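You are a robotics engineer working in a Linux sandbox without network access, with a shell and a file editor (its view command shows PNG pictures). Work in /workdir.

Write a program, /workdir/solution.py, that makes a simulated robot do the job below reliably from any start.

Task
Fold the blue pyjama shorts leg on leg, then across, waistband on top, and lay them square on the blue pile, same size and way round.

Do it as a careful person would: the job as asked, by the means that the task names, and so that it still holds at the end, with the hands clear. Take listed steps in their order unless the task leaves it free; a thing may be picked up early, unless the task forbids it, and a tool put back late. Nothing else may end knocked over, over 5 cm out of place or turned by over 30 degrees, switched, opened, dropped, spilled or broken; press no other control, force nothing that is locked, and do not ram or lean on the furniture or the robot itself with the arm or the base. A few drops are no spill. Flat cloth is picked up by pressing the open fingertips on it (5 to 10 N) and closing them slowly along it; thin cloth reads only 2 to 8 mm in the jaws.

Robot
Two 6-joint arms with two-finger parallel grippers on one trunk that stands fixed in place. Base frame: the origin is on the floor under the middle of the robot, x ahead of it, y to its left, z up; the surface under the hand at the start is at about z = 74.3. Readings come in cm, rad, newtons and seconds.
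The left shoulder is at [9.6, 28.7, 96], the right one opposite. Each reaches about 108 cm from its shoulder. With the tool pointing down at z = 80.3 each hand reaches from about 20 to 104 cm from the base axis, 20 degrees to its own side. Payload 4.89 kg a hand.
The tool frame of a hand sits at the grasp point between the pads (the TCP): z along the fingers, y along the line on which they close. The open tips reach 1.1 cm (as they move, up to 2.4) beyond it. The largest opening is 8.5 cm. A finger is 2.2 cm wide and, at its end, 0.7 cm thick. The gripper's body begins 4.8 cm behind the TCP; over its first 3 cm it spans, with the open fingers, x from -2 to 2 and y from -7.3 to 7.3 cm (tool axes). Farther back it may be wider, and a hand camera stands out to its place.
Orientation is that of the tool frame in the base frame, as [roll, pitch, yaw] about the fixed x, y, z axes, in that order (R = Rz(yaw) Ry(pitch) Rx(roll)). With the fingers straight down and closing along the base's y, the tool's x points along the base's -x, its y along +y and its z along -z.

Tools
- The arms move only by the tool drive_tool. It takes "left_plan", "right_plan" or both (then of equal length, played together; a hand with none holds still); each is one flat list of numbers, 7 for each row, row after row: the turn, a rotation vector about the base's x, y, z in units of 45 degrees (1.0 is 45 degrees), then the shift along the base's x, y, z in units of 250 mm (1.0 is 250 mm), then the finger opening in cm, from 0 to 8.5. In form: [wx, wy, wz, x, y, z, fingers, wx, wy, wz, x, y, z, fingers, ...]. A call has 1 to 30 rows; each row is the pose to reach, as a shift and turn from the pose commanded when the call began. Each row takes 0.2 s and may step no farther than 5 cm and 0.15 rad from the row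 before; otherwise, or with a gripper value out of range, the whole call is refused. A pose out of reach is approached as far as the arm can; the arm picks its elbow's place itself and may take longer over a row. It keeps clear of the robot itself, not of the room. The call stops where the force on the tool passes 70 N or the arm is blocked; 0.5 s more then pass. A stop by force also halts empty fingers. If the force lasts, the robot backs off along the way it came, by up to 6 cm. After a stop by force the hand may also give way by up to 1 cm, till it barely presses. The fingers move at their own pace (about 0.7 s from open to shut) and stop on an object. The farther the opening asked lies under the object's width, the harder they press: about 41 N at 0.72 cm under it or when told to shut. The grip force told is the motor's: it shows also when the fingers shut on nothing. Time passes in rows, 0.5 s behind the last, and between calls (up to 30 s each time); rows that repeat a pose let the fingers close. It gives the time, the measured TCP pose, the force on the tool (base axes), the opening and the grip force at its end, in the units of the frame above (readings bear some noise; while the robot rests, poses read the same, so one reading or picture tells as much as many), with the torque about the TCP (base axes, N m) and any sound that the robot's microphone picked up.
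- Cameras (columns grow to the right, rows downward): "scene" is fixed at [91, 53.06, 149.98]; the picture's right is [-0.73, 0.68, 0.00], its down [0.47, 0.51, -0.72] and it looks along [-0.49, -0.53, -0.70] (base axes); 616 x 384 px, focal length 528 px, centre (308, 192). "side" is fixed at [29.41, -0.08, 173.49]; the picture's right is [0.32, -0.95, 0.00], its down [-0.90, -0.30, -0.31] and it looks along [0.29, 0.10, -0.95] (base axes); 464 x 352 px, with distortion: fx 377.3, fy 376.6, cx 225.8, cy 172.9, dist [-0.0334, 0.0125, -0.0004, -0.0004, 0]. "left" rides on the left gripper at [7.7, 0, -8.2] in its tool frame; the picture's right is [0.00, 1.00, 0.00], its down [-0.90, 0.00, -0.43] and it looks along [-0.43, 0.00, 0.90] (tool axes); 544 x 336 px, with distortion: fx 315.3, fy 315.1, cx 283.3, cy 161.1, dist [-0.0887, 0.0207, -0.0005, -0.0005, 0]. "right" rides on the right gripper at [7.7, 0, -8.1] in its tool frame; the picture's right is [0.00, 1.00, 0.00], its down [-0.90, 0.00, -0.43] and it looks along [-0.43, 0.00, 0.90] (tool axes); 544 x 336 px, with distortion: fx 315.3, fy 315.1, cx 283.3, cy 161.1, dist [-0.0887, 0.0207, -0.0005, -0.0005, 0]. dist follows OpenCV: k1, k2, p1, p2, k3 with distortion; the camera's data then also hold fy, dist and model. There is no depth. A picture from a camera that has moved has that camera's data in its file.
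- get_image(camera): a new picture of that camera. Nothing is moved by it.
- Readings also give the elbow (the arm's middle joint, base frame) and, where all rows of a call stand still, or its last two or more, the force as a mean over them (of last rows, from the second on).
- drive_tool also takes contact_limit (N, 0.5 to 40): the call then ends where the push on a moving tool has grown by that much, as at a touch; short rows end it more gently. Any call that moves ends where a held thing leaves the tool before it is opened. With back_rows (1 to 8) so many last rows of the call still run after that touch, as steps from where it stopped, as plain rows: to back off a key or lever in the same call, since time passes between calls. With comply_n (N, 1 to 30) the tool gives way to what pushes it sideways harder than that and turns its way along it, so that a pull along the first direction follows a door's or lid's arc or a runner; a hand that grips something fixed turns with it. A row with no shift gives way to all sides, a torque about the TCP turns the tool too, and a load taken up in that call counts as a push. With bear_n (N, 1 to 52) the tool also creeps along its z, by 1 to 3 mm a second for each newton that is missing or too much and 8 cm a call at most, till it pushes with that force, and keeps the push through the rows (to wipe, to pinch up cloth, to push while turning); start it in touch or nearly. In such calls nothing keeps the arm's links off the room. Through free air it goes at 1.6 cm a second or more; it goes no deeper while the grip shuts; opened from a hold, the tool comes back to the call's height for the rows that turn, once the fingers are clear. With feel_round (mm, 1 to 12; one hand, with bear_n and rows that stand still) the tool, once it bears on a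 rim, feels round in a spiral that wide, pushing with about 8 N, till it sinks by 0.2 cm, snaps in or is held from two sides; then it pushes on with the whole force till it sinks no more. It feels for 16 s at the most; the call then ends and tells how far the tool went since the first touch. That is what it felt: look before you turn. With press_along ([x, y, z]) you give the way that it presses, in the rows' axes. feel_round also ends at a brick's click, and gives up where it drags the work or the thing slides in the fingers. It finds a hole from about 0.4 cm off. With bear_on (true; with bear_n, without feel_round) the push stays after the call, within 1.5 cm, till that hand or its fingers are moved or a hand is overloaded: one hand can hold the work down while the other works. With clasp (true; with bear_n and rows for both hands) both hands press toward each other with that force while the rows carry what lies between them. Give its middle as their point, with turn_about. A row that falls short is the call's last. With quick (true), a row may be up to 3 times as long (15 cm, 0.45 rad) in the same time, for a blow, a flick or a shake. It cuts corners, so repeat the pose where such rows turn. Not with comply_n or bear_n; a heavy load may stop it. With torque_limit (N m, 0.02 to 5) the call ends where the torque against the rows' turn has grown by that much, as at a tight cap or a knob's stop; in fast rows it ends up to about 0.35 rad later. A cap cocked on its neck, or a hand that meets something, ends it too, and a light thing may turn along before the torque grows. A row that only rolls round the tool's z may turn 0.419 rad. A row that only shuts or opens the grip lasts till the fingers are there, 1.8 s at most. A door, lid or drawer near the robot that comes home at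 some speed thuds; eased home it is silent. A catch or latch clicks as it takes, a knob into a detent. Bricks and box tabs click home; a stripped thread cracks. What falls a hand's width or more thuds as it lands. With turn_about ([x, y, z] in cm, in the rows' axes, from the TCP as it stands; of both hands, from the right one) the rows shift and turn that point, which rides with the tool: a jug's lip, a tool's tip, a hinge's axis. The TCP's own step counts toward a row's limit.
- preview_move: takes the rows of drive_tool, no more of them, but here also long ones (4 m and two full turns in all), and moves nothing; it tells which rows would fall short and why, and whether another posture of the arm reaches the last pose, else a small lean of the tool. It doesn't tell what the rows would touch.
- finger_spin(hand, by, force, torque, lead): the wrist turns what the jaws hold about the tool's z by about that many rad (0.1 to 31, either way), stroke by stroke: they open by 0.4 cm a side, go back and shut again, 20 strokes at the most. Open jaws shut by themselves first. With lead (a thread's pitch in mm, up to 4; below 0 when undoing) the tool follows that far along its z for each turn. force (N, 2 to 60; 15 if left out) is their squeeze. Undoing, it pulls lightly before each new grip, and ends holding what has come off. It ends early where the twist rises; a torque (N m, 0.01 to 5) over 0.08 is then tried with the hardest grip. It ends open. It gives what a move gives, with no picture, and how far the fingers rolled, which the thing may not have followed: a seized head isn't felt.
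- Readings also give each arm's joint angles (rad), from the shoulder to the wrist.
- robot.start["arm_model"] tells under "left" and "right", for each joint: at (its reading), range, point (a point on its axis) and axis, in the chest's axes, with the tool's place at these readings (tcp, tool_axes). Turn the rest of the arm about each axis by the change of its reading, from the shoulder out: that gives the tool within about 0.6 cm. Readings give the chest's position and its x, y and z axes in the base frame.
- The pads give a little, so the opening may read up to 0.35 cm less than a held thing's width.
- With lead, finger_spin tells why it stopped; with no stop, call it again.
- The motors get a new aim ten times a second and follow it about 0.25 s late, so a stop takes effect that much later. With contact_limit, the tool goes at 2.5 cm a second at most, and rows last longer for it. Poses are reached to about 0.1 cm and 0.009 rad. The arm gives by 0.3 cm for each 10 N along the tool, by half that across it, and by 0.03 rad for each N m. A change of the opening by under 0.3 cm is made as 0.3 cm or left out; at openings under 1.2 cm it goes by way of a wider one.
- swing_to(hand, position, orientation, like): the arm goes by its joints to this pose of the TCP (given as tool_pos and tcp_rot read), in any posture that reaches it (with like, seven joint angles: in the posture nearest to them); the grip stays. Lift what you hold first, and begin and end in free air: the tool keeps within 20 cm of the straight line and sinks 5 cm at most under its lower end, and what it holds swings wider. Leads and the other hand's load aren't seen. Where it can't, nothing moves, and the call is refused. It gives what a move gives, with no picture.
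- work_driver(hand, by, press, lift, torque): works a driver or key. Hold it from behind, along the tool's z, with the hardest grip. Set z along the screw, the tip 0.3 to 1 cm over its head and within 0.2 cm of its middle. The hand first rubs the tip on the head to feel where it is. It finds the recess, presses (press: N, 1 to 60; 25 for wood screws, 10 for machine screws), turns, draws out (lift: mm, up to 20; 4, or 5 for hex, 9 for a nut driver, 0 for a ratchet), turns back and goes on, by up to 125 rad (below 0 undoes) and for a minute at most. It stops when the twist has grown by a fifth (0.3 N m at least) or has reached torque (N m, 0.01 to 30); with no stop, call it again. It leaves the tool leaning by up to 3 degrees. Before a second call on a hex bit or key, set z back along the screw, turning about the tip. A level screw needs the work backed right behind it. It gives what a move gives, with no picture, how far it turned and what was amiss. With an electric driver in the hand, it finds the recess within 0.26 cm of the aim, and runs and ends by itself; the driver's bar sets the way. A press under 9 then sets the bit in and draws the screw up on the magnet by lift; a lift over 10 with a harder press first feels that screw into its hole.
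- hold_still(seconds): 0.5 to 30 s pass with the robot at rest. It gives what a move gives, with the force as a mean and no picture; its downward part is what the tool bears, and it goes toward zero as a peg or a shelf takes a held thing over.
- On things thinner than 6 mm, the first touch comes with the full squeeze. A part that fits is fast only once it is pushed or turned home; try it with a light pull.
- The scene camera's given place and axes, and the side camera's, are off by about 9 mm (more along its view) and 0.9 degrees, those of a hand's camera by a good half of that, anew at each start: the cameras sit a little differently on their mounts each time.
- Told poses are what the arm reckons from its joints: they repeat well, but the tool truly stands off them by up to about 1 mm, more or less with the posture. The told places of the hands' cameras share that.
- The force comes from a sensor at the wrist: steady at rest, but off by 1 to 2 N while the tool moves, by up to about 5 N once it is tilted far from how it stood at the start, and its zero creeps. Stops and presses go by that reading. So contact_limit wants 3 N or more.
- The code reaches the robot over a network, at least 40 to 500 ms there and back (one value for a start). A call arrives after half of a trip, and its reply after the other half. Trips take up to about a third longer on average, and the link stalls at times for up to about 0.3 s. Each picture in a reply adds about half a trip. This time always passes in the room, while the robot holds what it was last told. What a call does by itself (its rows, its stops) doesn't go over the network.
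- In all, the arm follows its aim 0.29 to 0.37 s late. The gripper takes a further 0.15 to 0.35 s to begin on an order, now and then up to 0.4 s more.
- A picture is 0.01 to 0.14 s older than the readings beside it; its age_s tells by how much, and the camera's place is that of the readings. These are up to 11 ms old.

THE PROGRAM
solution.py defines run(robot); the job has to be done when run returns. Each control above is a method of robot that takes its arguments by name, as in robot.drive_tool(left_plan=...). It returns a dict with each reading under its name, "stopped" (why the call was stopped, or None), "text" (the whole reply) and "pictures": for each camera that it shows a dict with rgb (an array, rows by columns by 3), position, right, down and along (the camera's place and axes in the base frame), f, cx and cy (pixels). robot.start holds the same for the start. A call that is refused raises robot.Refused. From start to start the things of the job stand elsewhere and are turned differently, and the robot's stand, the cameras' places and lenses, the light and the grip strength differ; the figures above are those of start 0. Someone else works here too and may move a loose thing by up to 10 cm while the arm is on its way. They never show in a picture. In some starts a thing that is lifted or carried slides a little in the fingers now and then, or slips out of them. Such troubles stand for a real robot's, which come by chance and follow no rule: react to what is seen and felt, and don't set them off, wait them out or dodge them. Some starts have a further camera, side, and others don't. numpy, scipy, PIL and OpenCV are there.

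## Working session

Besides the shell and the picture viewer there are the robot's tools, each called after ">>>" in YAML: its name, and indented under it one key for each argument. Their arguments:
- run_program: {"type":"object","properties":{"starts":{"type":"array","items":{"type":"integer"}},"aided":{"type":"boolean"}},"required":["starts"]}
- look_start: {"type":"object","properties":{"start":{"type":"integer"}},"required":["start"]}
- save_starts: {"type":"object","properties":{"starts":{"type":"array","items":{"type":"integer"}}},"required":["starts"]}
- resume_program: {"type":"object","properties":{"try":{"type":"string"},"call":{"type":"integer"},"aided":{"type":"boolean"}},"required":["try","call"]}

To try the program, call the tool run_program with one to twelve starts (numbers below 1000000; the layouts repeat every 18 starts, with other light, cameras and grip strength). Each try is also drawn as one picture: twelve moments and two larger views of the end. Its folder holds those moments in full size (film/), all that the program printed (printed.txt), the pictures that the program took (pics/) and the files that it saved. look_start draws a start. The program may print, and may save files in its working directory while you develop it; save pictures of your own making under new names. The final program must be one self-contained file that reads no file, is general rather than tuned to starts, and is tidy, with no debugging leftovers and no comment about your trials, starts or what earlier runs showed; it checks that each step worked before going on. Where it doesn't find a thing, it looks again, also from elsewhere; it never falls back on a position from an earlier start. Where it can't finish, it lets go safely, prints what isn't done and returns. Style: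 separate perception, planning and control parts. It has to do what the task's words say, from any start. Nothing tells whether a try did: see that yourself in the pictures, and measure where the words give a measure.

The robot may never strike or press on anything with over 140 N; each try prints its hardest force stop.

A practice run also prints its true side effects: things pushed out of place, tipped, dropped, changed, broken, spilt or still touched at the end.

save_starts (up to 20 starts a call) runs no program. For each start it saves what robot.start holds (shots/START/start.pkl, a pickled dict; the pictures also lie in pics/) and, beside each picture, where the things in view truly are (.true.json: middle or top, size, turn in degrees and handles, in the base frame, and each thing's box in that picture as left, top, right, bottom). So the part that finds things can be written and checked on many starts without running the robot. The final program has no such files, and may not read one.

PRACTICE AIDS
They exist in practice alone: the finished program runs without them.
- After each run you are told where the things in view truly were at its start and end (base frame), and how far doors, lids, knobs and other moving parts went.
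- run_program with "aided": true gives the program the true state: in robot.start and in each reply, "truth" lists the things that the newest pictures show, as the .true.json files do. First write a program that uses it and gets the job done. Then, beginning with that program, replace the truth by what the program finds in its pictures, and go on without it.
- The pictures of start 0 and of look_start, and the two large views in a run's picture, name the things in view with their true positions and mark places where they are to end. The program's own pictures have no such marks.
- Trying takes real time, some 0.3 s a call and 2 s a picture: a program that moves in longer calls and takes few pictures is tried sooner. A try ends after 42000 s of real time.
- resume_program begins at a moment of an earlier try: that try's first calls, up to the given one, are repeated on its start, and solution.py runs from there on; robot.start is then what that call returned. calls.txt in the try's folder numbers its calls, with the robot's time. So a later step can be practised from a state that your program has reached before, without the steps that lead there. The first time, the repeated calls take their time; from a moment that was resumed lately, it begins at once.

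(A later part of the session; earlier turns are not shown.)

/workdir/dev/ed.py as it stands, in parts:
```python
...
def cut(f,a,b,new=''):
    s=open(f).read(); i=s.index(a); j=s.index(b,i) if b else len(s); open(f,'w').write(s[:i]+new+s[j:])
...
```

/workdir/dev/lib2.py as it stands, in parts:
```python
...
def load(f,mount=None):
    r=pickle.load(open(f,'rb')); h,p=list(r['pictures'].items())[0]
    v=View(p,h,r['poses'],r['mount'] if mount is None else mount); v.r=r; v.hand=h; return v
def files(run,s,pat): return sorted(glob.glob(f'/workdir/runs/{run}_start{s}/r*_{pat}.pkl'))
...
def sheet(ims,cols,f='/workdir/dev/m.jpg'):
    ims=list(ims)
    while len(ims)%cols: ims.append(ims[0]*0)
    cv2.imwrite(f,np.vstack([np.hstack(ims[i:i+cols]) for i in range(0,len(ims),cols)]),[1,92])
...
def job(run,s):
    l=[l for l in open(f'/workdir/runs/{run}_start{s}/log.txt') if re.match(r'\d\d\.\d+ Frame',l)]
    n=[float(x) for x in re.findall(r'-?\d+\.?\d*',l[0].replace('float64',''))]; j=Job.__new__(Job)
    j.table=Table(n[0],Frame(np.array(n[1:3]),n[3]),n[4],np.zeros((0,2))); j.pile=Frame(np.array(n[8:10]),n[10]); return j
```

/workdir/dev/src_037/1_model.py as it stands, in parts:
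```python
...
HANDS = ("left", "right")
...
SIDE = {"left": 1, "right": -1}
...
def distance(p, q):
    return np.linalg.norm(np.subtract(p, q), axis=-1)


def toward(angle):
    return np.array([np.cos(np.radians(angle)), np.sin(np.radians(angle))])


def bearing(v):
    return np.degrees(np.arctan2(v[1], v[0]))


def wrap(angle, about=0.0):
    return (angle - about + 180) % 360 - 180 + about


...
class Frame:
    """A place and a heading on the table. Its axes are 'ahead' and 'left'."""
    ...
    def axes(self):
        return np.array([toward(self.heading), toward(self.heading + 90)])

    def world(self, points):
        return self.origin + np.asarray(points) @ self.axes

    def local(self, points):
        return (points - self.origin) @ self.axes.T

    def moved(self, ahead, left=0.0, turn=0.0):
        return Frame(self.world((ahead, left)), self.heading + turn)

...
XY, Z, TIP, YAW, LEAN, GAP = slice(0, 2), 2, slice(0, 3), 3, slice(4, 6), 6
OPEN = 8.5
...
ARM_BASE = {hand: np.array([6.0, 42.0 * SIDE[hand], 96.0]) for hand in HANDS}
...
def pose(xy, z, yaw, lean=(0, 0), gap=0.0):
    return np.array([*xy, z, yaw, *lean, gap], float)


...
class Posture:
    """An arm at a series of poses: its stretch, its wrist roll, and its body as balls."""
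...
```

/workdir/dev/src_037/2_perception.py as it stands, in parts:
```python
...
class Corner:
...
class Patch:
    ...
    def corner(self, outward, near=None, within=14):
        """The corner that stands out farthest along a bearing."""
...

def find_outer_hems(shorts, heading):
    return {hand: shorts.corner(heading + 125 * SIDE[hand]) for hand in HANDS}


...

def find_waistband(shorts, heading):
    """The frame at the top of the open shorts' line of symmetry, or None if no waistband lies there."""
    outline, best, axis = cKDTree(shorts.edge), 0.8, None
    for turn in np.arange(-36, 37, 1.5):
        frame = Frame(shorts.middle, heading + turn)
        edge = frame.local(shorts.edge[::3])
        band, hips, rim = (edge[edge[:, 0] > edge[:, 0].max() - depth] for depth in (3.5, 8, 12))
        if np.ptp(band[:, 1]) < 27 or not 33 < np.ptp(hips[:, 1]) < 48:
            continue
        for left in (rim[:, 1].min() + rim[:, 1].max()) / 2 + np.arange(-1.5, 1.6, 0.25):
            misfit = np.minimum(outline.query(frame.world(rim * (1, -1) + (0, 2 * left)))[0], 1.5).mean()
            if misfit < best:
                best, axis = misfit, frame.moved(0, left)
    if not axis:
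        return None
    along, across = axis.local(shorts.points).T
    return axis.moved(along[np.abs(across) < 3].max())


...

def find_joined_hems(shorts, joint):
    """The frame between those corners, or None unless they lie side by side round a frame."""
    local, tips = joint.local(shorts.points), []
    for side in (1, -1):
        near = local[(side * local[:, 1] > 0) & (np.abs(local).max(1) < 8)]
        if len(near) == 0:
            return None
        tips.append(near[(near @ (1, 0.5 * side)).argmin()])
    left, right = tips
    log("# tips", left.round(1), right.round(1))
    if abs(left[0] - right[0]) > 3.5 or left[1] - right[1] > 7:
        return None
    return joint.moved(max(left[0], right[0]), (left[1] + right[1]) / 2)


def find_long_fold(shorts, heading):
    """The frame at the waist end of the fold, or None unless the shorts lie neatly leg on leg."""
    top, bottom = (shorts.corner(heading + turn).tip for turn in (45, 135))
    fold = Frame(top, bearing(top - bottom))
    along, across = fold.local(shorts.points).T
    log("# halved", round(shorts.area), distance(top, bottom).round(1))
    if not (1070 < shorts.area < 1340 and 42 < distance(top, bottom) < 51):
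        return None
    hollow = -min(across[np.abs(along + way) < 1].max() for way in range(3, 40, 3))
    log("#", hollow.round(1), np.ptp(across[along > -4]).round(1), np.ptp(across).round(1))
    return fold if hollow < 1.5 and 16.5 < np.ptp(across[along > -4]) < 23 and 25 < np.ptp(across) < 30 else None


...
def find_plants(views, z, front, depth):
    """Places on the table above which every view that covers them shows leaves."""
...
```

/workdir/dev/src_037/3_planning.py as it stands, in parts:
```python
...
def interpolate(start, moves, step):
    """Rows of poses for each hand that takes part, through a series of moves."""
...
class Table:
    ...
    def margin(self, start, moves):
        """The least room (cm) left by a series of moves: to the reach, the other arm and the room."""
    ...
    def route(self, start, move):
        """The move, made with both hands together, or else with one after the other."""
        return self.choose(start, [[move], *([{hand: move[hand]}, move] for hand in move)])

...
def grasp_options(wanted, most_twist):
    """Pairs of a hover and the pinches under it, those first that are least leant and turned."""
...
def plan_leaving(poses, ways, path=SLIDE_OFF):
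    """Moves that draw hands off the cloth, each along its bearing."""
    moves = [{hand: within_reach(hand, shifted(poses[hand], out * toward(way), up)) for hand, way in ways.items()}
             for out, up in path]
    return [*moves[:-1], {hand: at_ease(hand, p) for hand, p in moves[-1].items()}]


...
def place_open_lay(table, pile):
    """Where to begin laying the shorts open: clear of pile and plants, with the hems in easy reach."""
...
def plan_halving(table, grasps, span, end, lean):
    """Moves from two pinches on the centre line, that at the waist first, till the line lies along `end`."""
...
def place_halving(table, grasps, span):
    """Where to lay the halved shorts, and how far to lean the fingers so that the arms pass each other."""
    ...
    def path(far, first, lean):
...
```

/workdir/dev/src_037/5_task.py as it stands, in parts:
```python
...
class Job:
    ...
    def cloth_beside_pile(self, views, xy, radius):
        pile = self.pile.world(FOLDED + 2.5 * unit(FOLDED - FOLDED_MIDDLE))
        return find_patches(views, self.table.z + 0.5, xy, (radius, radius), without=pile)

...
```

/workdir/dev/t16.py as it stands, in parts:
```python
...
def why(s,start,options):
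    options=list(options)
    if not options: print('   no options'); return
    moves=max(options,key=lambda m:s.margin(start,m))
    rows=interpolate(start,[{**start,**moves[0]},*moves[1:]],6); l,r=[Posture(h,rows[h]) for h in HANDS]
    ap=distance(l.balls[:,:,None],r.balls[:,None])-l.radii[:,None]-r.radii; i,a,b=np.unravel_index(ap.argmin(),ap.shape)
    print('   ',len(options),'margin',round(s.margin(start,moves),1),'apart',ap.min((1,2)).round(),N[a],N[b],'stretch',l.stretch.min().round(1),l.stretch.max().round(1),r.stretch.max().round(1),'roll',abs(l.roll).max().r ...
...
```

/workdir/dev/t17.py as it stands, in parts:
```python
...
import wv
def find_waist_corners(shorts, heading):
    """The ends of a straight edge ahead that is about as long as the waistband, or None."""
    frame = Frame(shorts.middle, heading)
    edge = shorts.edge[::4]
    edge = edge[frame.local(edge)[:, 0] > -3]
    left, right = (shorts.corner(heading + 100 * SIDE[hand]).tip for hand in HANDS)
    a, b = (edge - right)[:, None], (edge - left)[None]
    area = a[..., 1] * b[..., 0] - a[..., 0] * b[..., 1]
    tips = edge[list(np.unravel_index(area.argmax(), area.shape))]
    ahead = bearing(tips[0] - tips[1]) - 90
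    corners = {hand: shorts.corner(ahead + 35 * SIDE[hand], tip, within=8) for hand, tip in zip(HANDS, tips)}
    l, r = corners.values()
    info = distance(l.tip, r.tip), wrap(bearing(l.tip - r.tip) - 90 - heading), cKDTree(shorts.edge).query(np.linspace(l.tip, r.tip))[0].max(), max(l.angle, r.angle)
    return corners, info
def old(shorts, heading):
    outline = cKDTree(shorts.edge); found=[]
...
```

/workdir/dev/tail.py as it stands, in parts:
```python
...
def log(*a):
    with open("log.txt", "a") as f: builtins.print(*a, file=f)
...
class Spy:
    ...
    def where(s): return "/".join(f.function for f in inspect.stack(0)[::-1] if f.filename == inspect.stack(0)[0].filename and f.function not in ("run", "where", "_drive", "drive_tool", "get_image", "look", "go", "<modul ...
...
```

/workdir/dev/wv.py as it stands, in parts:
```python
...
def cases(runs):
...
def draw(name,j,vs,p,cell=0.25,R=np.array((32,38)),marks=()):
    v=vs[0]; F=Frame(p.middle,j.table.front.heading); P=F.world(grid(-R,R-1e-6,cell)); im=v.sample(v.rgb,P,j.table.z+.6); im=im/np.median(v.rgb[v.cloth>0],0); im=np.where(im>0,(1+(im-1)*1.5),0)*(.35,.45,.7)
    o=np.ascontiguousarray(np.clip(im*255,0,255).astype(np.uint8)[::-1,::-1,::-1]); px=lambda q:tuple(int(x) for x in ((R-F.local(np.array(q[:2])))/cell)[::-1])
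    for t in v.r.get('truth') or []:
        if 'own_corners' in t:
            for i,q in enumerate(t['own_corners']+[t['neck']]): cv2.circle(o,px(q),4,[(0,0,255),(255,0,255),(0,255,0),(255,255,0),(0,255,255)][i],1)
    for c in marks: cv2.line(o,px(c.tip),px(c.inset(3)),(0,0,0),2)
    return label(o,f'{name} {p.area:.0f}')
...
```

View /workdir/dev/m.jpg

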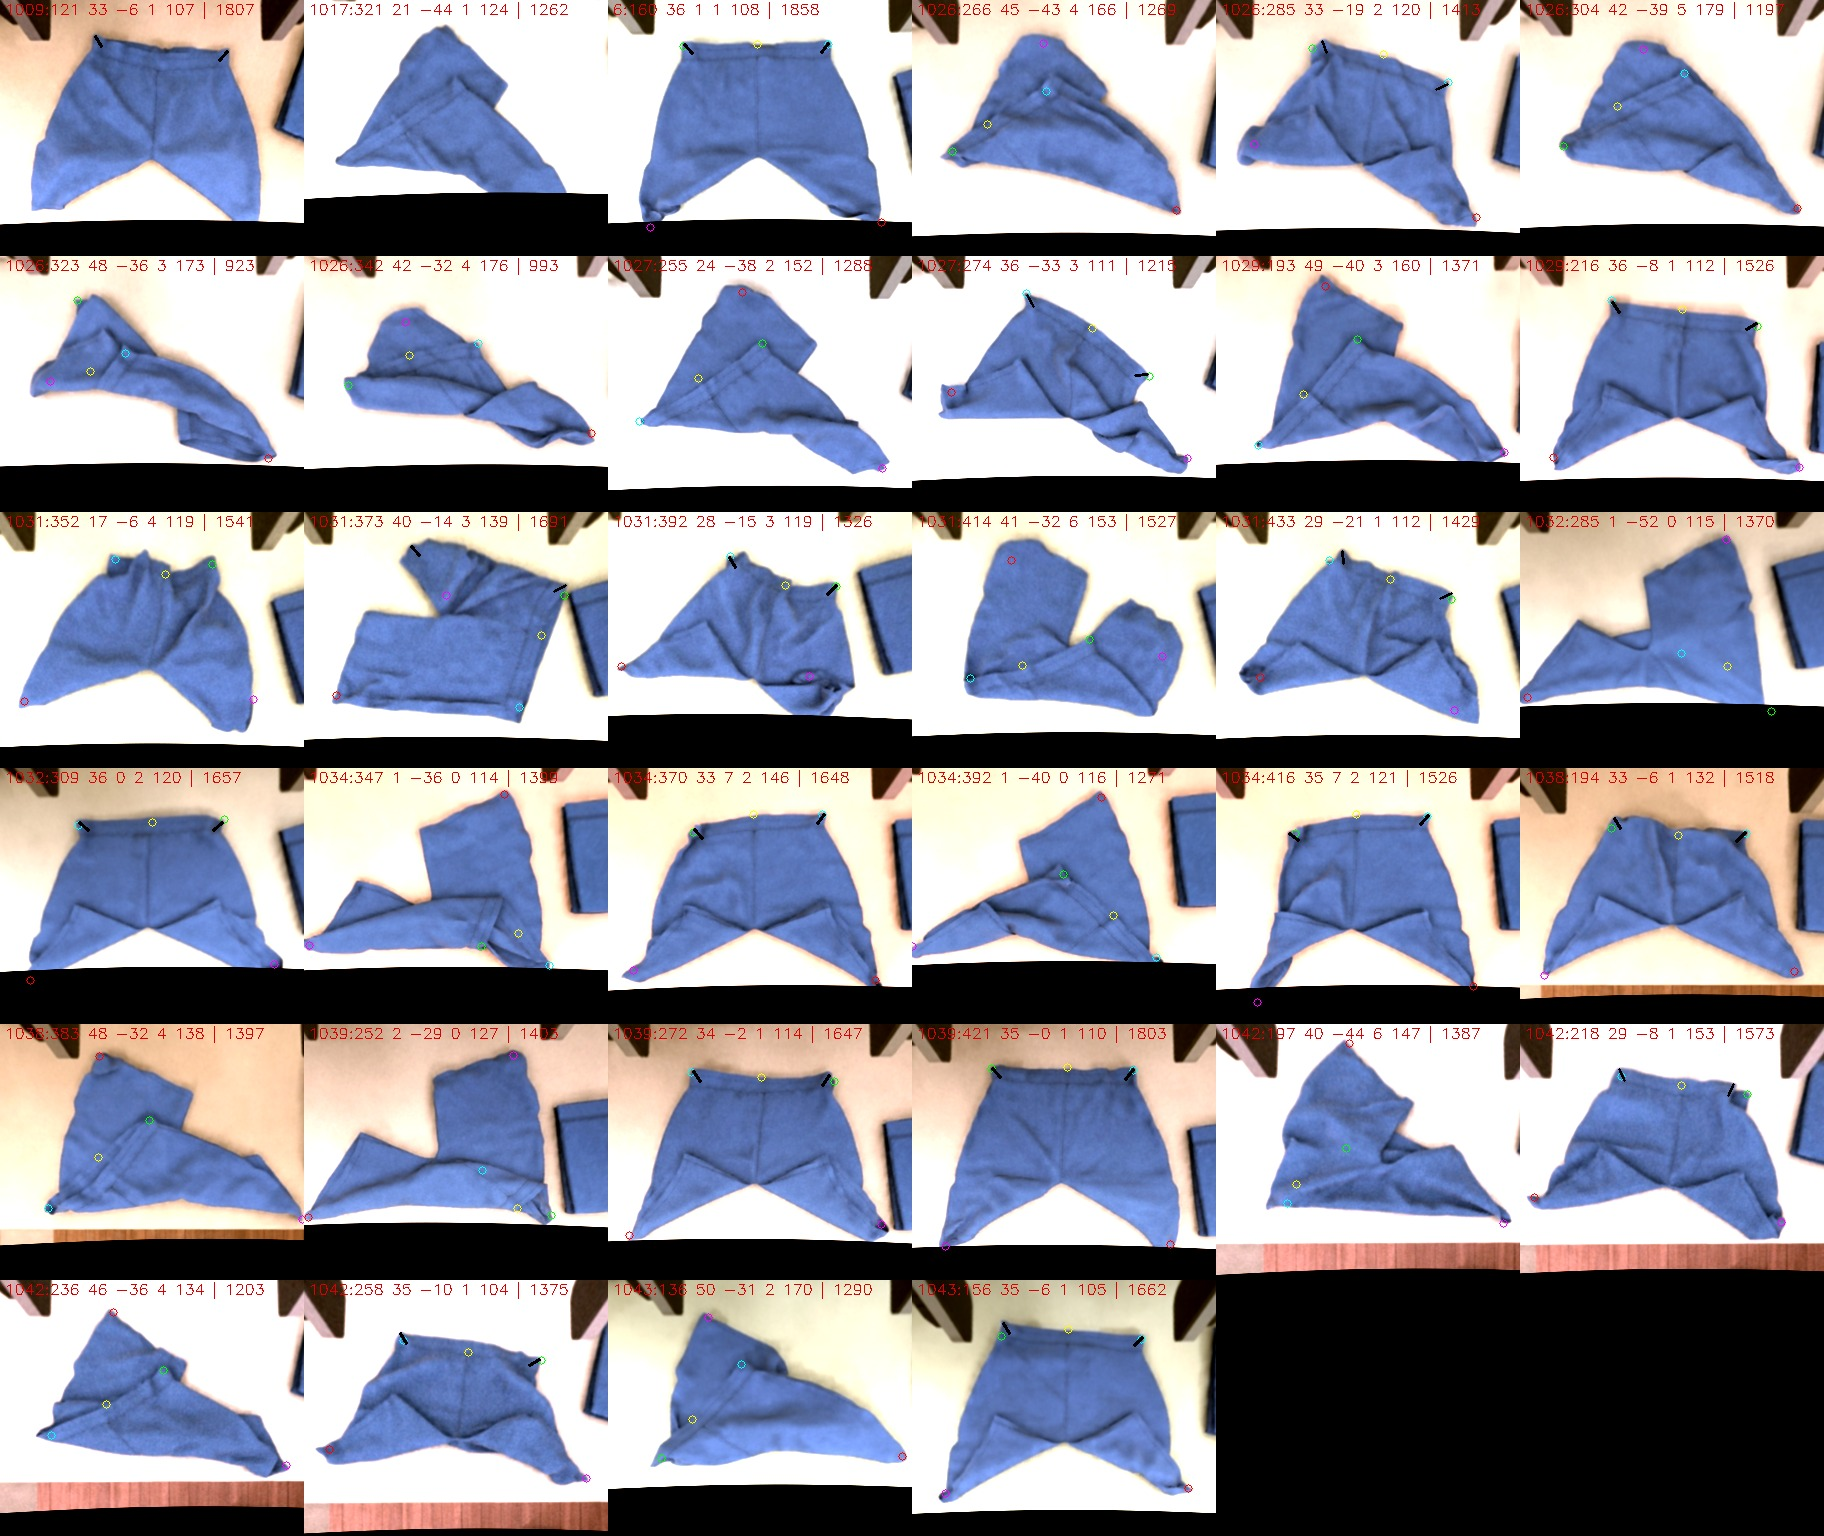

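```bash
cd /workdir/dev; sed -n 1,60p e12.py | cut -c1-260; cat ed.py; cat dry.py | cut -c1-240
```

```text
def go(spy):
    j, s = restore(spy); a, t = j.arms, j.table; m = plan_spread(t)[0]; H = t.front.heading
    def tag(x): spy.tag = x
    def mv(*x, **k): log("margin", round(t.margin(a.poses, x))); a.move(*x, **k)
    W = np.array([max(52, 92 - t.front.origin[0]), 35.0])
    def line(d, z, span=55, yaw=50): return plan_line(t, W - (d, 0), 0, span, z, yaw)
    def see(): mv({"left": t.above("left", t.front.world(W - (42, 0)), 58), "right": t.at("right", 20, -12, 25, 0, OPEN)}); return j.shorts_in([a.look("left")], t.front.world(W - (28, 0)), 45)
    tag("tent"); mv(line(22, 54), line(0, 54, 54))
    mv(line(4, 48), line(24, 30), line(30, 21, 61), step=3.5)
    mv(line(29, 15, 61), line(24, 5, 60), line(26, 2, 58), line(38, 1.5, 55), line(48, 1.2, 48), step=2.5)
    a.release({h: H + SIDE[h] * 130 for h in HANDS})
    tag("flat"); sh = see()
    L = t.front.local(sh.edge); top = L[:, 0].max(); Wc = L[L[:, 0] > top - 6]; N = t.front.world((top, (Wc[:, 1].min() + Wc[:, 1].max()) / 2))
    Q = L[(L[:, 0] < top - 20) & (abs(L[:, 1] - W[1]) < 10)]; C = t.front.world(Q[Q[:, 0].argmax()]); F = Frame(C, bearing(N - C)); P = F.local(sh.points)
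    I = {h: F.local(Patch(sh.points[(P[:, 1] * SIDE[h] > 0) & (P[:, 0] < -5)], None, True).corner(F.heading + 180 + SIDE[h] * 35).tip) for h in HANDS}; log("#", F.local(N), I)
    x = -46 + F.local(N)[0]
    p = {h: pose(F.world(I[h] + (3.2, SIDE[h] * 2.2)), t.z + 0.7, F.heading - 90 * SIDE[h], -30 * SIDE[h] * F.axes[1], 1.5) for h in HANDS}
    mv({h: shifted(q, up=12) for h, q in p.items()}); log("#", a.press(p, 4, 2)); here = a.poses
    q = {h: within_reach(h, shifted(here[h], F.world((x, SIDE[h] * 2.4)) - here[h][XY])) for h in HANDS}
    for h in HANDS: q[h][Z] += 0.02 * distance(q[h][LEAN], here[h][LEAN])
    mv(q, step=1.5); a.look("right"); mv({h: shifted(q[h], up=3) for h in HANDS}, {h: within_reach(h, shifted(q[h], 10 * SIDE[h] * F.axes[1], up=10)) for h in HANDS})
    sh = see(); P = F.local(sh.points); P = P[abs(P[:, 1]) < 4]; N = F.world((P[:, 0].max(), 0)); x = max(P[P[:, 1] > 1.5, 0].min(), P[P[:, 1] < -1.5, 0].min()) + 4.2; log("#", P[:, 0].max(), P[:, 0].min())
    tag("centre"); hover, g = plan_grasps(t, a.poses, {"right": pose(F.world((x - 1, 0)), t.z + 0.2, F.heading, gap=8.5), "left": pose(N - 5 * F.axes[0], t.z + 0.2, F.heading, gap=7)})
    a.move(hover); a.look("right"); a.pinch(g, force=10); a.look("left"); a.look("right"); log("# w", a.thickness("left"), a.thickness("right"))
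    l, r = g["left"][XY], g["right"][XY]; E = Frame((l + r) / 2, bearing(l - r) - 90)
    def hands(at, span, z, lean=0): return {h: within_reach(h, pose(at.world((0, SIDE[h] * span / 2)), t.z + z, p[YAW], lean * at.axes[0])) for h, p in g.items()}
    span = a.span - 1
    mv(hands(E.moved(5), span, 25), hands(E.moved(27), span, 32), step=3.5); a.tighten(span + 6, 1); span = a.span; log("# span", span, distance(l, r)); spy.get_image("scene")
    mv(hands(E.moved(30), span, 30), hands(E.moved(26), span, 24), hands(E.moved(3), span, 3, 30), hands(E.moved(1), span, 1.2, 30), step=3)
    a.release({h: E.heading + 180 for h in HANDS}, gap=3)
    tag("half"); mv({"left": t.above("left", t.front.world(W - (42, 15)), 54), "right": t.at("right", 20, -22, 25, 0, OPEN)}); a.look("left"); spy.get_image("scene")
def sub(f,a,b,n=1):
    s=open(f).read(); assert a in s,(f,a); open(f,'w').write(s.replace(a,b,n))
def cut(f,a,b,new=''):
    s=open(f).read(); i=s.index(a); j=s.index(b,i) if b else len(s); open(f,'w').write(s[:i]+new+s[j:])
M,P,L,C,T=['/workdir/dev/src/'+x for x in ('1_model.py','2_perception.py','3_planning.py','4_control.py','5_task.py')]
# kinematic dry run: fake robot + fake perception, on measured layouts.  dry.py N [layouts]
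from lib2 import *
import builtins,inspect,traceback; builtins.log=lambda *a: None
LAY={0:((27.1,-6.3),-3.5,(93.8,65.6),(71.8,-14.6),-14.5),1:((28.7,-10.8),-3,(94.9,60.4),(77.8,-22),-22.4),2:((24.9,-23.9),1,(85.5,54.8),(68.3,-22),12),4:((53.3,-10.5),-2,(116.3,65.6),(90.6,-11.6),15.4),6:((43.6,-28),-2,(106.6,46.3),(84.3,-2
N=sum([[n]*k for n,k in (('upper',9),('elbow',4),('fore',9),('w1',4),('w2',4),('tool',5),('knuck',4),('cam',2))],[])
def why(s,start,moves):
    rows=interpolate(start,[{**start,**moves[0]},*moves[1:]],6); l,r=[Posture(h,rows[h]) for h in HANDS]
    ap=distance(l.balls[:,:,None],r.balls[:,None])-l.radii[:,None]-r.radii; i,a,b=np.unravel_index(ap.argmin(),ap.shape)
    return f"m{s.margin(start,moves):.1f} apart {ap.min():.1f}@{i}/{len(ap)} {N[a]}-{N[b]} str {l.stretch.min():.0f}-{l.stretch.max():.1f} {r.stretch.min():.0f}-{r.stretch.max():.1f} roll {abs(l.roll).max():.0f} {abs(r.roll).max():.0f} low 
old=Table.choose; OUT=[]; WHY=['']
def choose(s,start,options):
    seen=[]
    try: return old(s,start,(seen.append(o) or o for o in options))
    except Setback: WHY[0]=why(s,start,max(seen,key=lambda m:s.margin(start,m))) if seen else 'none'; raise
Table.choose=choose
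class FA(Arms):
    def __init__(s): s.P={'left':pose((55,30),105,0,gap=8.5),'right':pose((55,-30),105,0,gap=8.5)}; s.holding=set(); s.t=0; s.robot=s; s.gap={h:8.5 for h in HANDS}; s.reading={'stopped':None}; s.slip=1e9; s.empty=None
    def drive_tool(s,**k):
        for h in k: s.P[h[:-5]][GAP]=0
        return s.reading
    poses=property(lambda s:{h:p.copy() for h,p in s.P.items()})
    def _drive(s,rows,**k):
        n=len(next(iter(rows.values())))
        if s.t>s.slip and s.holding: s.slip=1e9; s.empty=rng.choice(sorted(s.holding)); n=rng.integers(1,n+1); rows={h:r[:n] for h,r in rows.items()}
        mv=[{h:r[i] for h,r in rows.items()} for i in range(n)]
        if s.T.margin(s.P,mv)<-1: OUT.append("\n    MARGIN "+'/'.join(f.function for f in inspect.stack(0)[1:4])+' '+why(s.T,s.P,mv))
        for h,r in rows.items():
            t,a=tool_frame(np.vstack([s.P[h],r])); assert distance(t[1:],t[:-1]).max()<5 and Rotation.from_matrix(a[1:]@a[:-1].transpose(0,2,1)).magnitude().max()<.15 and n<=30
            s.P[h]=pose_of_tool(h,*tool_frame(r[-1]),r[-1,GAP]); s.gap[h]=r[-1,GAP]
        s.t+=len(r)*.2+.7
    def thickness(s,h): return 0 if h==s.empty else .6
    def look(s,h): s.t+=.4
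    def push(s,h): return max(0,(s.floor-s.P[h][Z])/.03)
    floor=74.3
    def feel(s,m):
        for h in m: s.P[h][Z]=s.floor
    def tighten(s,longest,slack):
        l,r=s.P.values(); w=unit(l[XY]-r[XY]); d=min(longest,s.taut.pop(0))-s.span
        s.move({h:shifted(p,SIDE[h]*w*d/2) for h,p in s.P.items()},step=.5)
def setup(n,jit):
    o,hd,pl,pc,yaw=LAY[n]; j=Job.__new__(Job); j.arms=FA(); d=jit*rng.uniform(-2,2,2); j.pile=Frame(np.array(pc)+d,yaw); f=Frame(np.array(o)+d,hd)
    j.table=Table(74,f,71,pickle.load(open('lay.pkl','rb'))[n][1]+d); j.Q=[]; j.arms.T=j.table; j.near=place_workspace(j.table); j.seen_at=f.world((21,24))
    class P:
        whole=True; middle=j.seen_at
        def corner(s,outward,near=None): return Corner(near if near is not None else j.near.world(j.Q.pop(0)),wrap(outward+180+(near is None)*jit*rng.normal()*20),90)
        sharp_corner=corner; corner_again=lambda s,c:c
    j.S=[]; j.cloth_beside_pile=lambda *a:[(j.S.pop(0) or P)() if j.S else P()]
    return j,f
find_pile=lambda *a:None
import lib2; lib2.find_pile=find_pile; lib2.find_patches=lambda *a:[1]; lib2.lies_square=lambda *a:True
def patch(fr,poly,mirror=True):
    poly=np.array(poly,float)
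    if mirror: poly=np.vstack([poly,poly[::-1]*(1,-1)])
    G=grid((-60,-40),(5,40),.2); m=np.zeros(G.shape[:2],np.uint8); cv2.fillPoly(m,[np.int32((poly+(60,40))[:,::-1]/.2)],1)
    return Patch(fr.world(G[m>0]),fr.world(trace(poly)),True)
TENT=[(0,19),(-4,19),(-17,23),(-21,31),(-33,15),(-23,0)]
oph=lib2.place_halving; END=[0]
def ph(*a): r=oph(*a); END[0]=r[0]; return r
lib2.place_halving=ph
if __name__=='__main__':
  lib2.JOINING=eval(os.environ.get("J","lib2.JOINING"))
  for n,seed in product(map(int,sys.argv[2:]) if sys.argv[2:] else LAY,eval(sys.argv[1])):
    rng=np.random.default_rng(100*seed+n); jit=seed>0; R=lambda *s:jit*rng.normal(size=len(s))*s
    builtins.V=dict(tail=((28, 9, 2.5), (26, 5.5, 2.5), (32, 4.5, 4)),join=[((8, 15, 11, 10), (1, 9, 8, 25)),((16,14,14,10),(6,9,12,25),(1,5,7,32))][(n+seed)%2],lean=45,force=14,off=((3,3),(3,9)))
    j,f=setup(n,jit); a=j.arms; OUT.clear(); WHY[0]=''; builtins.log=lambda *x: OUT.append(x[1:]) if x[0] in('# ahead','# halving') else None
    if seed>=100: a.slip=rng.uniform(10,165)
    try:
      try:
        st=place_open_lay(j.table,j.pile); OUT+=[f.local(st.world((-57,0))),round(st.heading-f.heading)]
        j.Q=[(16,-3)+R(3,6)]; j.S=[lambda:patch(f.moved(31,24),[(0,10),(-20,10)])]; j.hangs=0
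        a.taut=[42+R(4)[0],64,38+R(1)[0]]; j.Q+=[(3,8)+R(2,6)]; taut=j.open_heap(j.find_shorts()); w=st.moved(*((-8,1,0)+R(1.5,.5,2))); j.S=[lambda:patch(w,TENT)]; r=j.lay_open(taut)
        e=max(-47,1.5-f.local(w.origin)[0])-1.5; c=abs(R(4)[0]); w2=place_joint(j.table,w).moved(-1.5,0,R(4)[0]).moved(-e-c)
        j.S=[None,None,lambda:patch(w2,[(0,19),(-4,19),(-25,27),(e+c,25),(e+c,0)])]; r=j.join_legs(*r)
        j.S=[lambda:patch(END[0].moved(23,2),[(0,0),(0,-18.5),(-4,-18.5),(-21,-26),(-48,-27),(-45,0)],False)]; r=j.fold_leg_on_leg(*r)
        j.fold_on_to_pile(*r); a.floor=78; j.pat_flat(); a.floor=74.3; j.inspect_pile(); OUT.append(round(a.t)); a.slip=1e9
        j.let_go(); a.floor=78; j.S=[lambda:patch(f.moved(31,24),[(0,2),(-2,2)]),lambda:patch(j.near.moved(35,-6),[(0,10),(-35,10)])]; op=j.check_pile
        def tl(): a.floor=74.3; op()
        j.check_pile=tl; j.Q=[(14,6)+R(3,7),(3,8)+R(2,6),(14,0)+R(3,5)]; a.taut=[48,44,62,62,62]; w3=st.moved(-20)
        j.S+=[None]*6+[lambda:patch(w3,[(-30,30),(-24,20),(0,rng.choice([-1,1])*16),(-24,-20),(-30,-30),(-35,-20),(-35,20)],False),None,None,lambda:patch(st.moved(-14),TENT),None,None,lambda:patch(st.moved(-4),[(0,19),(-4,19),(-25,27),(-46,
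      except Setback as e:
        if 'no cloth' not in str(e): raise
        OUT.append(('slip',a.empty,traceback.extract_tb(e.__traceback__)[1].name)); j.let_go(); j.look_down('left',j.seen_at,55)
      print(n,seed,'ok',*OUT)
    except Setback as e:
        print(n,seed,'FAIL',e,*OUT,[t.name for t in traceback.extract_tb(e.__traceback__)][1:5],WHY[0])
```

```bash
cd /workdir/dev; tail -n 8 dry.py | cut -c230-900; cat > t18.py <<'E'
from t16 import *
import lib2; lib2.log=log
j=job('038','1030'); t=j.table; print(t.front,j.pile); v=load(files('038','1030','left_join')[-1]); p=j.cloth_beside_pile([v],v.eye[:2],70)[0]
st=place_open_lay(t,j.pile); print(t.front.local(st.origin),st.heading-t.front.heading)
w=find_waistband(p,t.front.heading); print(w,t.front.local(w.origin))
joint=w.moved(0,0,2).moved(-43); hem=find_joined_hems(p,joint); print(hem,t.front.local(hem.origin))
ends=w.moved(-4),hem.moved(3.7)
for most_twist,hands in product((0,15),(HANDS,HANDS[::-1])):
    wanted = {hand: pose(end.origin, t.z + 0.2, end.heading, gap=OPEN) for hand, end in zip(hands, ends)}
    o=list(grasp_options(wanted,most_twist)); ok=[m for m in o if t.margin(m[0],m)>=0]
    print(most_twist,hands,len(o),len(ok),[distance(q[XY],ARM_BASE[h][XY]).round(1) for h,q in wanted.items()])
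    if o and not ok: why(t,o[0][0],o)
    for hover,g in ok[:4]:
        try: t.route(v.r['poses'],hover); print('route ok')
        except Setback: print('route'); why(t,v.r['poses'],[[hover]])
        try: print(place_halving(t,g,39))
        except Setback as e: print(e)
E
python t18.py
```

```text
5,27),(-46,25),(-46,0)])]; j.take_hems(j.find_shorts())






Frame(origin=array([53.35, -9.9 ]), heading=-2.0) Frame(origin=array([ 90.7 , -11.65]), heading=15.04175150266598)
[51.97 31.01] -2.0
Frame(origin=array([98.53, 20.53]), heading=np.float64(-8.0)) [44.09 31.99]
Frame(origin=array([55.67, 24.52]), heading=np.float64(-6.0)) [ 1.11 34.48]
0 ('left', 'right') 80 9 [np.float64(91.0), np.float64(85.0)]
route ok
(Frame(origin=array([78.14, 29.1 ]), heading=np.float64(25.065852066082318)), 0)
route ok
(Frame(origin=array([78.14, 29.1 ]), heading=np.float64(25.065852066082318)), 0)
route ok
(Frame(origin=array([78.14, 29.1 ]), heading=np.float64(25.065852066082318)), 0)
route ok
(Frame(origin=array([78.14, 29.1 ]), heading=np.float64(25.065852066082318)), 0)
0 ('right', 'left') 0 0 [np.float64(108.7), np.float64(56.3)]
15 ('left', 'right') 240 47 [np.float64(91.0), np.float64(85.0)]
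route ok
(Frame(origin=array([78.14, 29.1 ]), heading=np.float64(25.065852066082318)), 0)
route ok
(Frame(origin=array([78.14, 29.1 ]), heading=np.float64(25.065852066082318)), 0)
route ok
(Frame(origin=array([78.14, 29.1 ]), heading=np.float64(25.065852066082318)), 0)
route ok
(Frame(origin=array([78.14, 29.1 ]), heading=np.float64(25.065852066082318)), 0)
15 ('right', 'left') 0 0 [np.float64(108.7), np.float64(56.3)]
```

```bash
cd /workdir/dev; cat > t18.py <<'E'
from t16 import *
import lib2; lib2.log=log
j=job('038','1030'); t=j.table; v=load(files('038','1030','left_join')[-1]); p=j.cloth_beside_pile([v],v.eye[:2],70)[0]
t.plants=find_plants([load(f) for f in files('038','1030','survey')[:6]],74.3,t.front,t.depth); l=t.front.local(t.plants); print(len(l),l.min(0),l.max(0)); l=t.front.local(pickle.load(open('lay.pkl','rb'))[4][1]); print(len(l),l.min(0),l.max(0))
w=find_waistband(p,t.front.heading)
joint=w.moved(0,0,2).moved(-43); hem=find_joined_hems(p,joint)
ends=w.moved(-4),hem.moved(3.7)
def parts(s,start,moves):
    rows=interpolate(start,[{**start,**moves[0]},*moves[1:]],6); l,r=[Posture(h,rows[h]) for h in HANDS]
    ap=distance(l.balls[:,:,None],r.balls[:,None])-l.radii[:,None]-r.radii
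    pl=np.hypot((cKDTree(s.plants).query(l.balls[...,XY])[0]-2).clip(0),(l.balls[...,Z]-s.z-53).clip(0))-l.radii
    return f'apart {ap.min()-3:.1f}@{ap.min((1,2)).argmin()} L {81.9-l.stretch.max():.1f}@{l.stretch.argmax()} R {81.9-r.stretch.max():.1f}@{r.stretch.argmax()} roll {abs(l.roll).max():.0f} {abs(r.roll).max():.0f} plant {pl.min():.1f} low',[round((x.balls[...,2]-x.radii).min()-s.z,1) for x in (l,r)],len(ap)
wanted = {hand: pose(end.origin, t.z + 0.2, end.heading, gap=OPEN) for hand, end in zip(HANDS, ends)}
ok=[m for m in grasp_options(wanted,0) if t.margin(m[0],m)>=0]; print(len(ok))
for hover,g in ok[:1]:
    print(g); waist, hem = (p[XY] for p in g.values()); span=39
    for turn, left, lean in product((0, 10, 20, 30, -10), (-2, -4,-8,-12), (0, 40)):
        foot = Frame(hem, bearing(waist - hem)).moved(0, left, turn)
        overhang = -t.front.local(foot.world([(-7, 0), (-8, -23)]))[:, 0].min()
        end = foot.moved(max(0, overhang) + span / 2)
        moves = plan_halving(t, g, span, end, lean)
        print(turn,left,lean,*parts(t,g,moves+ plan_leaving(moves[-1], dict.fromkeys(HANDS, end.heading + 90))))
E
python t18.py
```

```text
285 [47. 68.] [71. 91.]
298 [46.03 67.38] [71.03 91.38]
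9
{'left': array([94.57, 21.09, 74.51, -8.  ,  9.9 , -1.39,  8.5 ]), 'right': array([59.35, 24.13, 74.51, -6.  , -9.95,  1.05,  8.5 ])}
0 -2 0 apart -6.4@26 L 3.0@8 R 2.9@25 roll 47 51 plant 13.0 low [np.float64(2.4), np.float64(5.3)] 32
0 -2 40 apart -3.2@31 L 2.5@16 R 3.2@30 roll 41 47 plant 15.7 low [np.float64(4.9), np.float64(6.2)] 35
0 -4 0 apart -6.3@26 L 3.0@9 R 2.9@26 roll 48 51 plant 13.2 low [np.float64(2.4), np.float64(4.9)] 32
0 -4 40 apart -3.0@31 L 1.5@16 R 3.1@31 roll 42 47 plant 16.4 low [np.float64(4.9), np.float64(6.1)] 35
0 -8 0 apart -5.2@28 L 2.9@17 R 3.0@23 roll 51 50 plant 14.4 low [np.float64(2.1), np.float64(4.3)] 34
0 -8 40 apart -1.3@32 L -0.6@17 R 4.3@32 roll 45 48 plant 18.8 low [np.float64(4.1), np.float64(6.1)] 37
0 -12 0 apart -3.9@27 L 1.7@14 R 3.1@25 roll 55 49 plant 16.3 low [np.float64(1.6), np.float64(3.4)] 34
0 -12 40 apart -0.7@11 L -2.7@17 R 7.4@32 roll 47 52 plant 20.9 low [np.float64(3.7), np.float64(6.1)] 37
10 -2 0 apart -7.0@25 L 3.1@22 R 2.9@23 roll 52 45 plant 8.1 low [np.float64(3.1), np.float64(4.6)] 30
10 -2 40 apart -3.1@30 L 2.9@15 R 3.1@29 roll 48 49 plant 14.1 low [np.float64(5.6), np.float64(6.1)] 34
10 -4 0 apart -6.4@26 L 3.0@8 R 2.9@22 roll 54 45 plant 9.8 low [np.float64(3.1), np.float64(4.2)] 31
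10 -4 40 apart -3.0@30 L 2.0@15 R 3.0@30 roll 50 51 plant 14.5 low [np.float64(5.5), np.float64(6.1)] 35
10 -8 0 apart -5.8@27 L 2.9@24 R 2.9@26 roll 56 45 plant 12.9 low [np.float64(3.0), np.float64(3.6)] 33
10 -8 40 apart -1.2@31 L 0.2@16 R 6.2@31 roll 52 54 plant 16.2 low [np.float64(5.4), np.float64(6.1)] 36
10 -12 0 apart -4.4@27 L 3.0@13 R 3.3@26 roll 60 45 plant 14.2 low [np.float64(2.8), np.float64(3.4)] 34
10 -12 40 apart -0.1@33 L -1.7@17 R 8.4@0 roll 54 57 plant 17.6 low [np.float64(5.3), np.float64(6.1)] 38
20 -2 0 apart -6.6@26 L 2.9@13 R 2.9@24 roll 58 45 plant 4.2 low [np.float64(3.4), np.float64(4.1)] 32
20 -2 40 apart -1.7@30 L 2.3@15 R 3.1@29 roll 55 55 plant 11.2 low [np.float64(5.8), np.float64(6.1)] 34
20 -4 0 apart -5.5@27 L 3.1@17 R 2.9@27 roll 59 45 plant 5.6 low [np.float64(3.4), np.float64(3.9)] 33
20 -4 40 apart -1.2@31 L 1.6@16 R 4.0@31 roll 56 56 plant 12.9 low [np.float64(5.8), np.float64(6.1)] 35
20 -8 0 apart -3.4@27 L 2.9@13 R 3.1@26 roll 62 45 plant 8.7 low [np.float64(3.4), np.float64(3.4)] 33
20 -8 40 apart 0.1@7 L 0.1@16 R 4.4@16 roll 58 59 plant 14.4 low [np.float64(5.8), np.float64(6.1)] 35
20 -12 0 apart -2.4@28 L 3.0@14 R 4.9@28 roll 65 46 plant 12.1 low [np.float64(3.4), np.float64(3.4)] 35
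20 -12 40 apart 0.2@7 L -1.5@16 R 4.3@16 roll 61 62 plant 15.4 low [np.float64(5.7), np.float64(6.1)] 36
30 -2 0 apart -0.3@28 L 2.9@14 R 2.9@28 roll 63 46 plant 6.9 low [np.float64(3.4), np.float64(3.7)] 34
30 -2 40 apart -0.1@7 L 2.6@16 R 3.2@16 roll 61 60 plant 7.5 low [np.float64(6.1), np.float64(6.1)] 34
30 -4 0 apart 0.4@28 L 3.0@14 R 3.1@25 roll 65 48 plant 7.8 low [np.float64(3.4), np.float64(3.4)] 34
30 -4 40 apart 0.0@7 L 2.1@16 R 3.4@16 roll 63 61 plant 9.0 low [np.float64(6.1), np.float64(6.1)] 34
30 -8 0 apart 0.7@3 L 3.0@14 R 4.3@28 roll 67 50 plant 9.6 low [np.float64(3.4), np.float64(3.4)] 35
30 -8 40 apart 0.0@7 L 0.9@16 R 3.7@16 roll 65 64 plant 12.1 low [np.float64(6.1), np.float64(6.1)] 34
30 -12 0 apart 0.7@3 L 3.0@18 R 6.1@0 roll 70 53 plant 11.7 low [np.float64(3.4), np.float64(3.4)] 35
30 -12 40 apart 0.1@7 L -0.4@17 R 3.8@17 roll 67 66 plant 15.0 low [np.float64(6.1), np.float64(6.1)] 35
-10 -2 0 apart -4.5@26 L 2.9@22 R 3.1@25 roll 41 57 plant 15.2 low [np.float64(-1.2), np.float64(5.8)] 33
-10 -2 40 apart -2.8@10 L 1.2@17 R 3.0@30 roll 33 54 plant 19.1 low [np.float64(1.6), np.float64(6.4)] 35
-10 -4 0 apart -3.3@26 L 2.7@23 R 3.2@24 roll 43 56 plant 16.1 low [np.float64(-2.5), np.float64(5.4)] 33
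-10 -4 40 apart -2.6@10 L 0.1@17 R 2.9@29 roll 35 53 plant 20.3 low [np.float64(1.2), np.float64(6.1)] 36
-10 -8 0 apart -1.0@30 L 1.3@25 R 3.0@27 roll 47 56 plant 17.3 low [np.float64(-2.2), np.float64(4.8)] 35
-10 -8 40 apart -2.1@10 L -2.2@17 R 3.2@31 roll 37 52 plant 22.7 low [np.float64(-0.6), np.float64(6.1)] 36
-10 -12 0 apart 0.7@3 L -0.5@16 R 2.9@30 roll 49 55 plant 18.8 low [np.float64(-2.3), np.float64(4.1)] 36
-10 -12 40 apart -1.6@11 L -4.6@17 R 5.4@32 roll 39 50 plant 24.0 low [np.float64(-2.5), np.float64(6.1)] 37
```

```bash
cd /workdir/dev; cat > off.py <<'E'
# off.py runs: offsets of the outer hem corners and waist corners in the halved state
from lib2 import *
for run in sys.argv[1].split(','):
  for d in sorted(glob.glob(f'/workdir/runs/{run}_*')):
    s=d.split('start')[1]; last=-9; out=[]
    for f in files(run,s,'left_halve'):
        n=int(os.path.basename(f)[1:4])
        if n-last==2: last=n; continue
        last=n; r=pickle.load(open(f,'rb'))
        for t in r.get('truth') or []:
            if 'own_corners' in t:
                c=np.array(t['own_corners'])[:,:2]; out.append(f'{distance(c[0],c[1]):.1f}/{distance(c[2],c[3]):.1f}')
    print(f'{run}:{s}',*out,end='  ')
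  print()
E
python off.py 032,033,036,038; python - <<'E'
import pickle,glob
r=pickle.load(open(sorted(glob.glob('/workdir/runs/038_start1040/r*right_end.pkl'))[0],'rb')); print(r['truth'])
E
```

```text
032:0 41.9/30.1 7.6/0.1  032:1 42.5/28.0 1.2/1.7  032:10 40.3/29.5  032:11 36.6/31.4 9.4/6.6  032:12 41.9/30.3 5.1/1.0  032:16 43.3/30.2 5.7/3.7  032:17 42.4/29.7 2.8/1.7  032:3 30.3/28.8 7.0/6.6  032:5 42.9/29.3 2.9/0.6  032:6 39.2/30.7 7.3/18.2  032:8 43.3/30.1 3.7/0.7  032:9 43.3/29.4 2.2/0.9  
033:0  033:11 1.0/2.1  033:13  033:14  033:15 2.5/1.3  033:16 3.3/2.4  033:2 4.3/2.1  033:3  033:4 3.7/1.2  033:5  033:6 1.4/1.8  033:7 0.9/0.8  
036:1012 3.3/1.4  036:1014 2.0/0.6  036:1015 1.2/0.4  036:1016 1.7/0.9  036:1017 1.3/0.9  036:1019 1.8/0.4  036:1020 2.5/0.4  036:1021 7.1/2.7  036:1022 4.8/1.0  036:1024 10.0/3.1  036:1025 2.6/1.0  036:6 3.6/0.8  
038:1026  038:1027 3.5/1.3  038:1029 6.0/0.6 4.8/1.2  038:1030  038:1031 0.6/2.2  038:1032 4.5/1.5  038:1034 4.0/1.1  038:1038  038:1039 1.8/2.1  038:1040 2.8/1.4  038:1042 10.8/1.4 0.9/5.7  038:1043 1.1/0.2  
[{'name': 'blue pyjama shorts', 'centre': [61.2, -37.1, 78.2], 'corners': [[58.4, -55.6, 77.8], [75.4, -45.9, 78.7], [67.0, -18.9, 78.0], [44.3, -31.7, 77.8]], 'top_z': 80.4, 'own_corners': [[73.6, -45.5, 78.5], [74.7, -45.9, 77.7], [75.5, -34.5, 79.8], [76.2, -32.9, 77.8]], 'lies_open': 0.31, 'neck': [67.0, -18.9, 78.0]}, {'name': 'folded pyjama shorts', 'centre': [63.7, -37.6, 76.4], 'size': [31.7, 27.8, 1.6], 'yaw': -60.0, 'tilt': 0, 'foot_top_z': [75.6, 77.2]}, {'name': 'folded pyjama shorts', 'centre': [61.0, -37.2, 74.8], 'size': [31.7, 27.8, 1.6], 'yaw': -63.0, 'tilt': 0, 'foot_top_z': [73.7, 75.8]}]
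```

```bash
cd /workdir/dev; cp -r src src_038; cat > x3.py <<'E'
from ed import *
cut(P,'def find_outer_hems','def find_waistband','''def find_waist_corners(shorts, heading):
    """The ends of a straight edge ahead that is about as long as the waistband, or None."""
    outline = cKDTree(shorts.edge)
    for turn in (0, 15, -15, 30, -30):
        near = shorts.middle + 15 * toward(heading + turn)
        corners = {hand: shorts.corner(heading + turn + 30 * SIDE[hand], near, within=26) for hand in HANDS}
        left, right = corners.values()
        if (26.5 < distance(left.tip, right.tip) < 41 and max(left.angle, right.angle) < 160
                and abs(wrap(bearing(left.tip - right.tip) - 90 - heading)) < 40
                and outline.query(np.linspace(left.tip, right.tip))[0].max() < 4):
            return corners
    return None


''')
cut(P,'def find_joined_hems','def find_long_fold','''def find_legs(shorts, heading):
    """The waistband and the inner corners of the hems, or None unless the legs lie side by side."""
    waist = shorts.area > 1500 and find_waistband(shorts, heading)
    if not waist:
        return None
    along, across = waist.local(shorts.points).T
    hem = max(along[np.abs(across - 7 * side) < 7].min() for side in SIDE.values())
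    section = np.sort(across[(np.abs(across) < 16) & (np.abs(along - hem - 5) < 0.3)])
    gap = np.diff(section).argmax()
    log("# legs", round(shorts.area), round(hem), np.diff(section).max().round(1))
    if hem > -35 or section[gap + 1] - section[gap] < 0.6:
        return None
    tips = {}
    for hand in HANDS:
        out = SIDE[hand] * (across - section[gap:gap + 2].mean())
        tips[hand] = shorts.points[np.where((out > 0) & (out < 12), along + 0.7 * out, 0).argmin()]
    return (waist, tips) if abs(np.subtract(*tips.values()) @ waist.axes[0]) < 7 else None


''')
E
python x3.py; cat > t19.py <<'E'
from wv import *
ims=[]
def one(n,j,vs,p):
    r=find_legs(p,j.table.front.heading); m=[]; w=find_waist_corners(p,j.table.front.heading)
    if r: m=[Corner(q,r[0].heading+45*SIDE[h],0) for h,q in r[1].items()]+[Corner(r[0].origin,r[0].heading+180,0)]; n+=' %.1f %.1f'%tuple(np.subtract(*r[1].values())@r[0].axes.T)
    ims.append(draw(n,j,vs,p,marks=m+list((w or {}).values())))
if sys.argv[1]=='away':
  for c in cases(['033','034','036','038']):
    if c[4]: one(*c[:4])
else:
  for run in sys.argv[1].split(','):
    for d in sorted(glob.glob(f'/workdir/runs/{run}_*')):
      s=d.split('start')[1]; last=-9
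      for f in files(run,s,'left_join'):
        n=int(os.path.basename(f)[1:4]); v=load(f)
        if 'see' not in v.r['where']: continue
        if n-last<6: last=n; continue
        last=n; j=job(run,s); one(f'{s}:{n}',j,[v],j.cloth_beside_pile([v],v.eye[:2],70)[0])
sheet(ims,6)
E
python t19.py away; cp m.jpg m1.jpg; python t19.py 036,038
```

```text
(no output)
```

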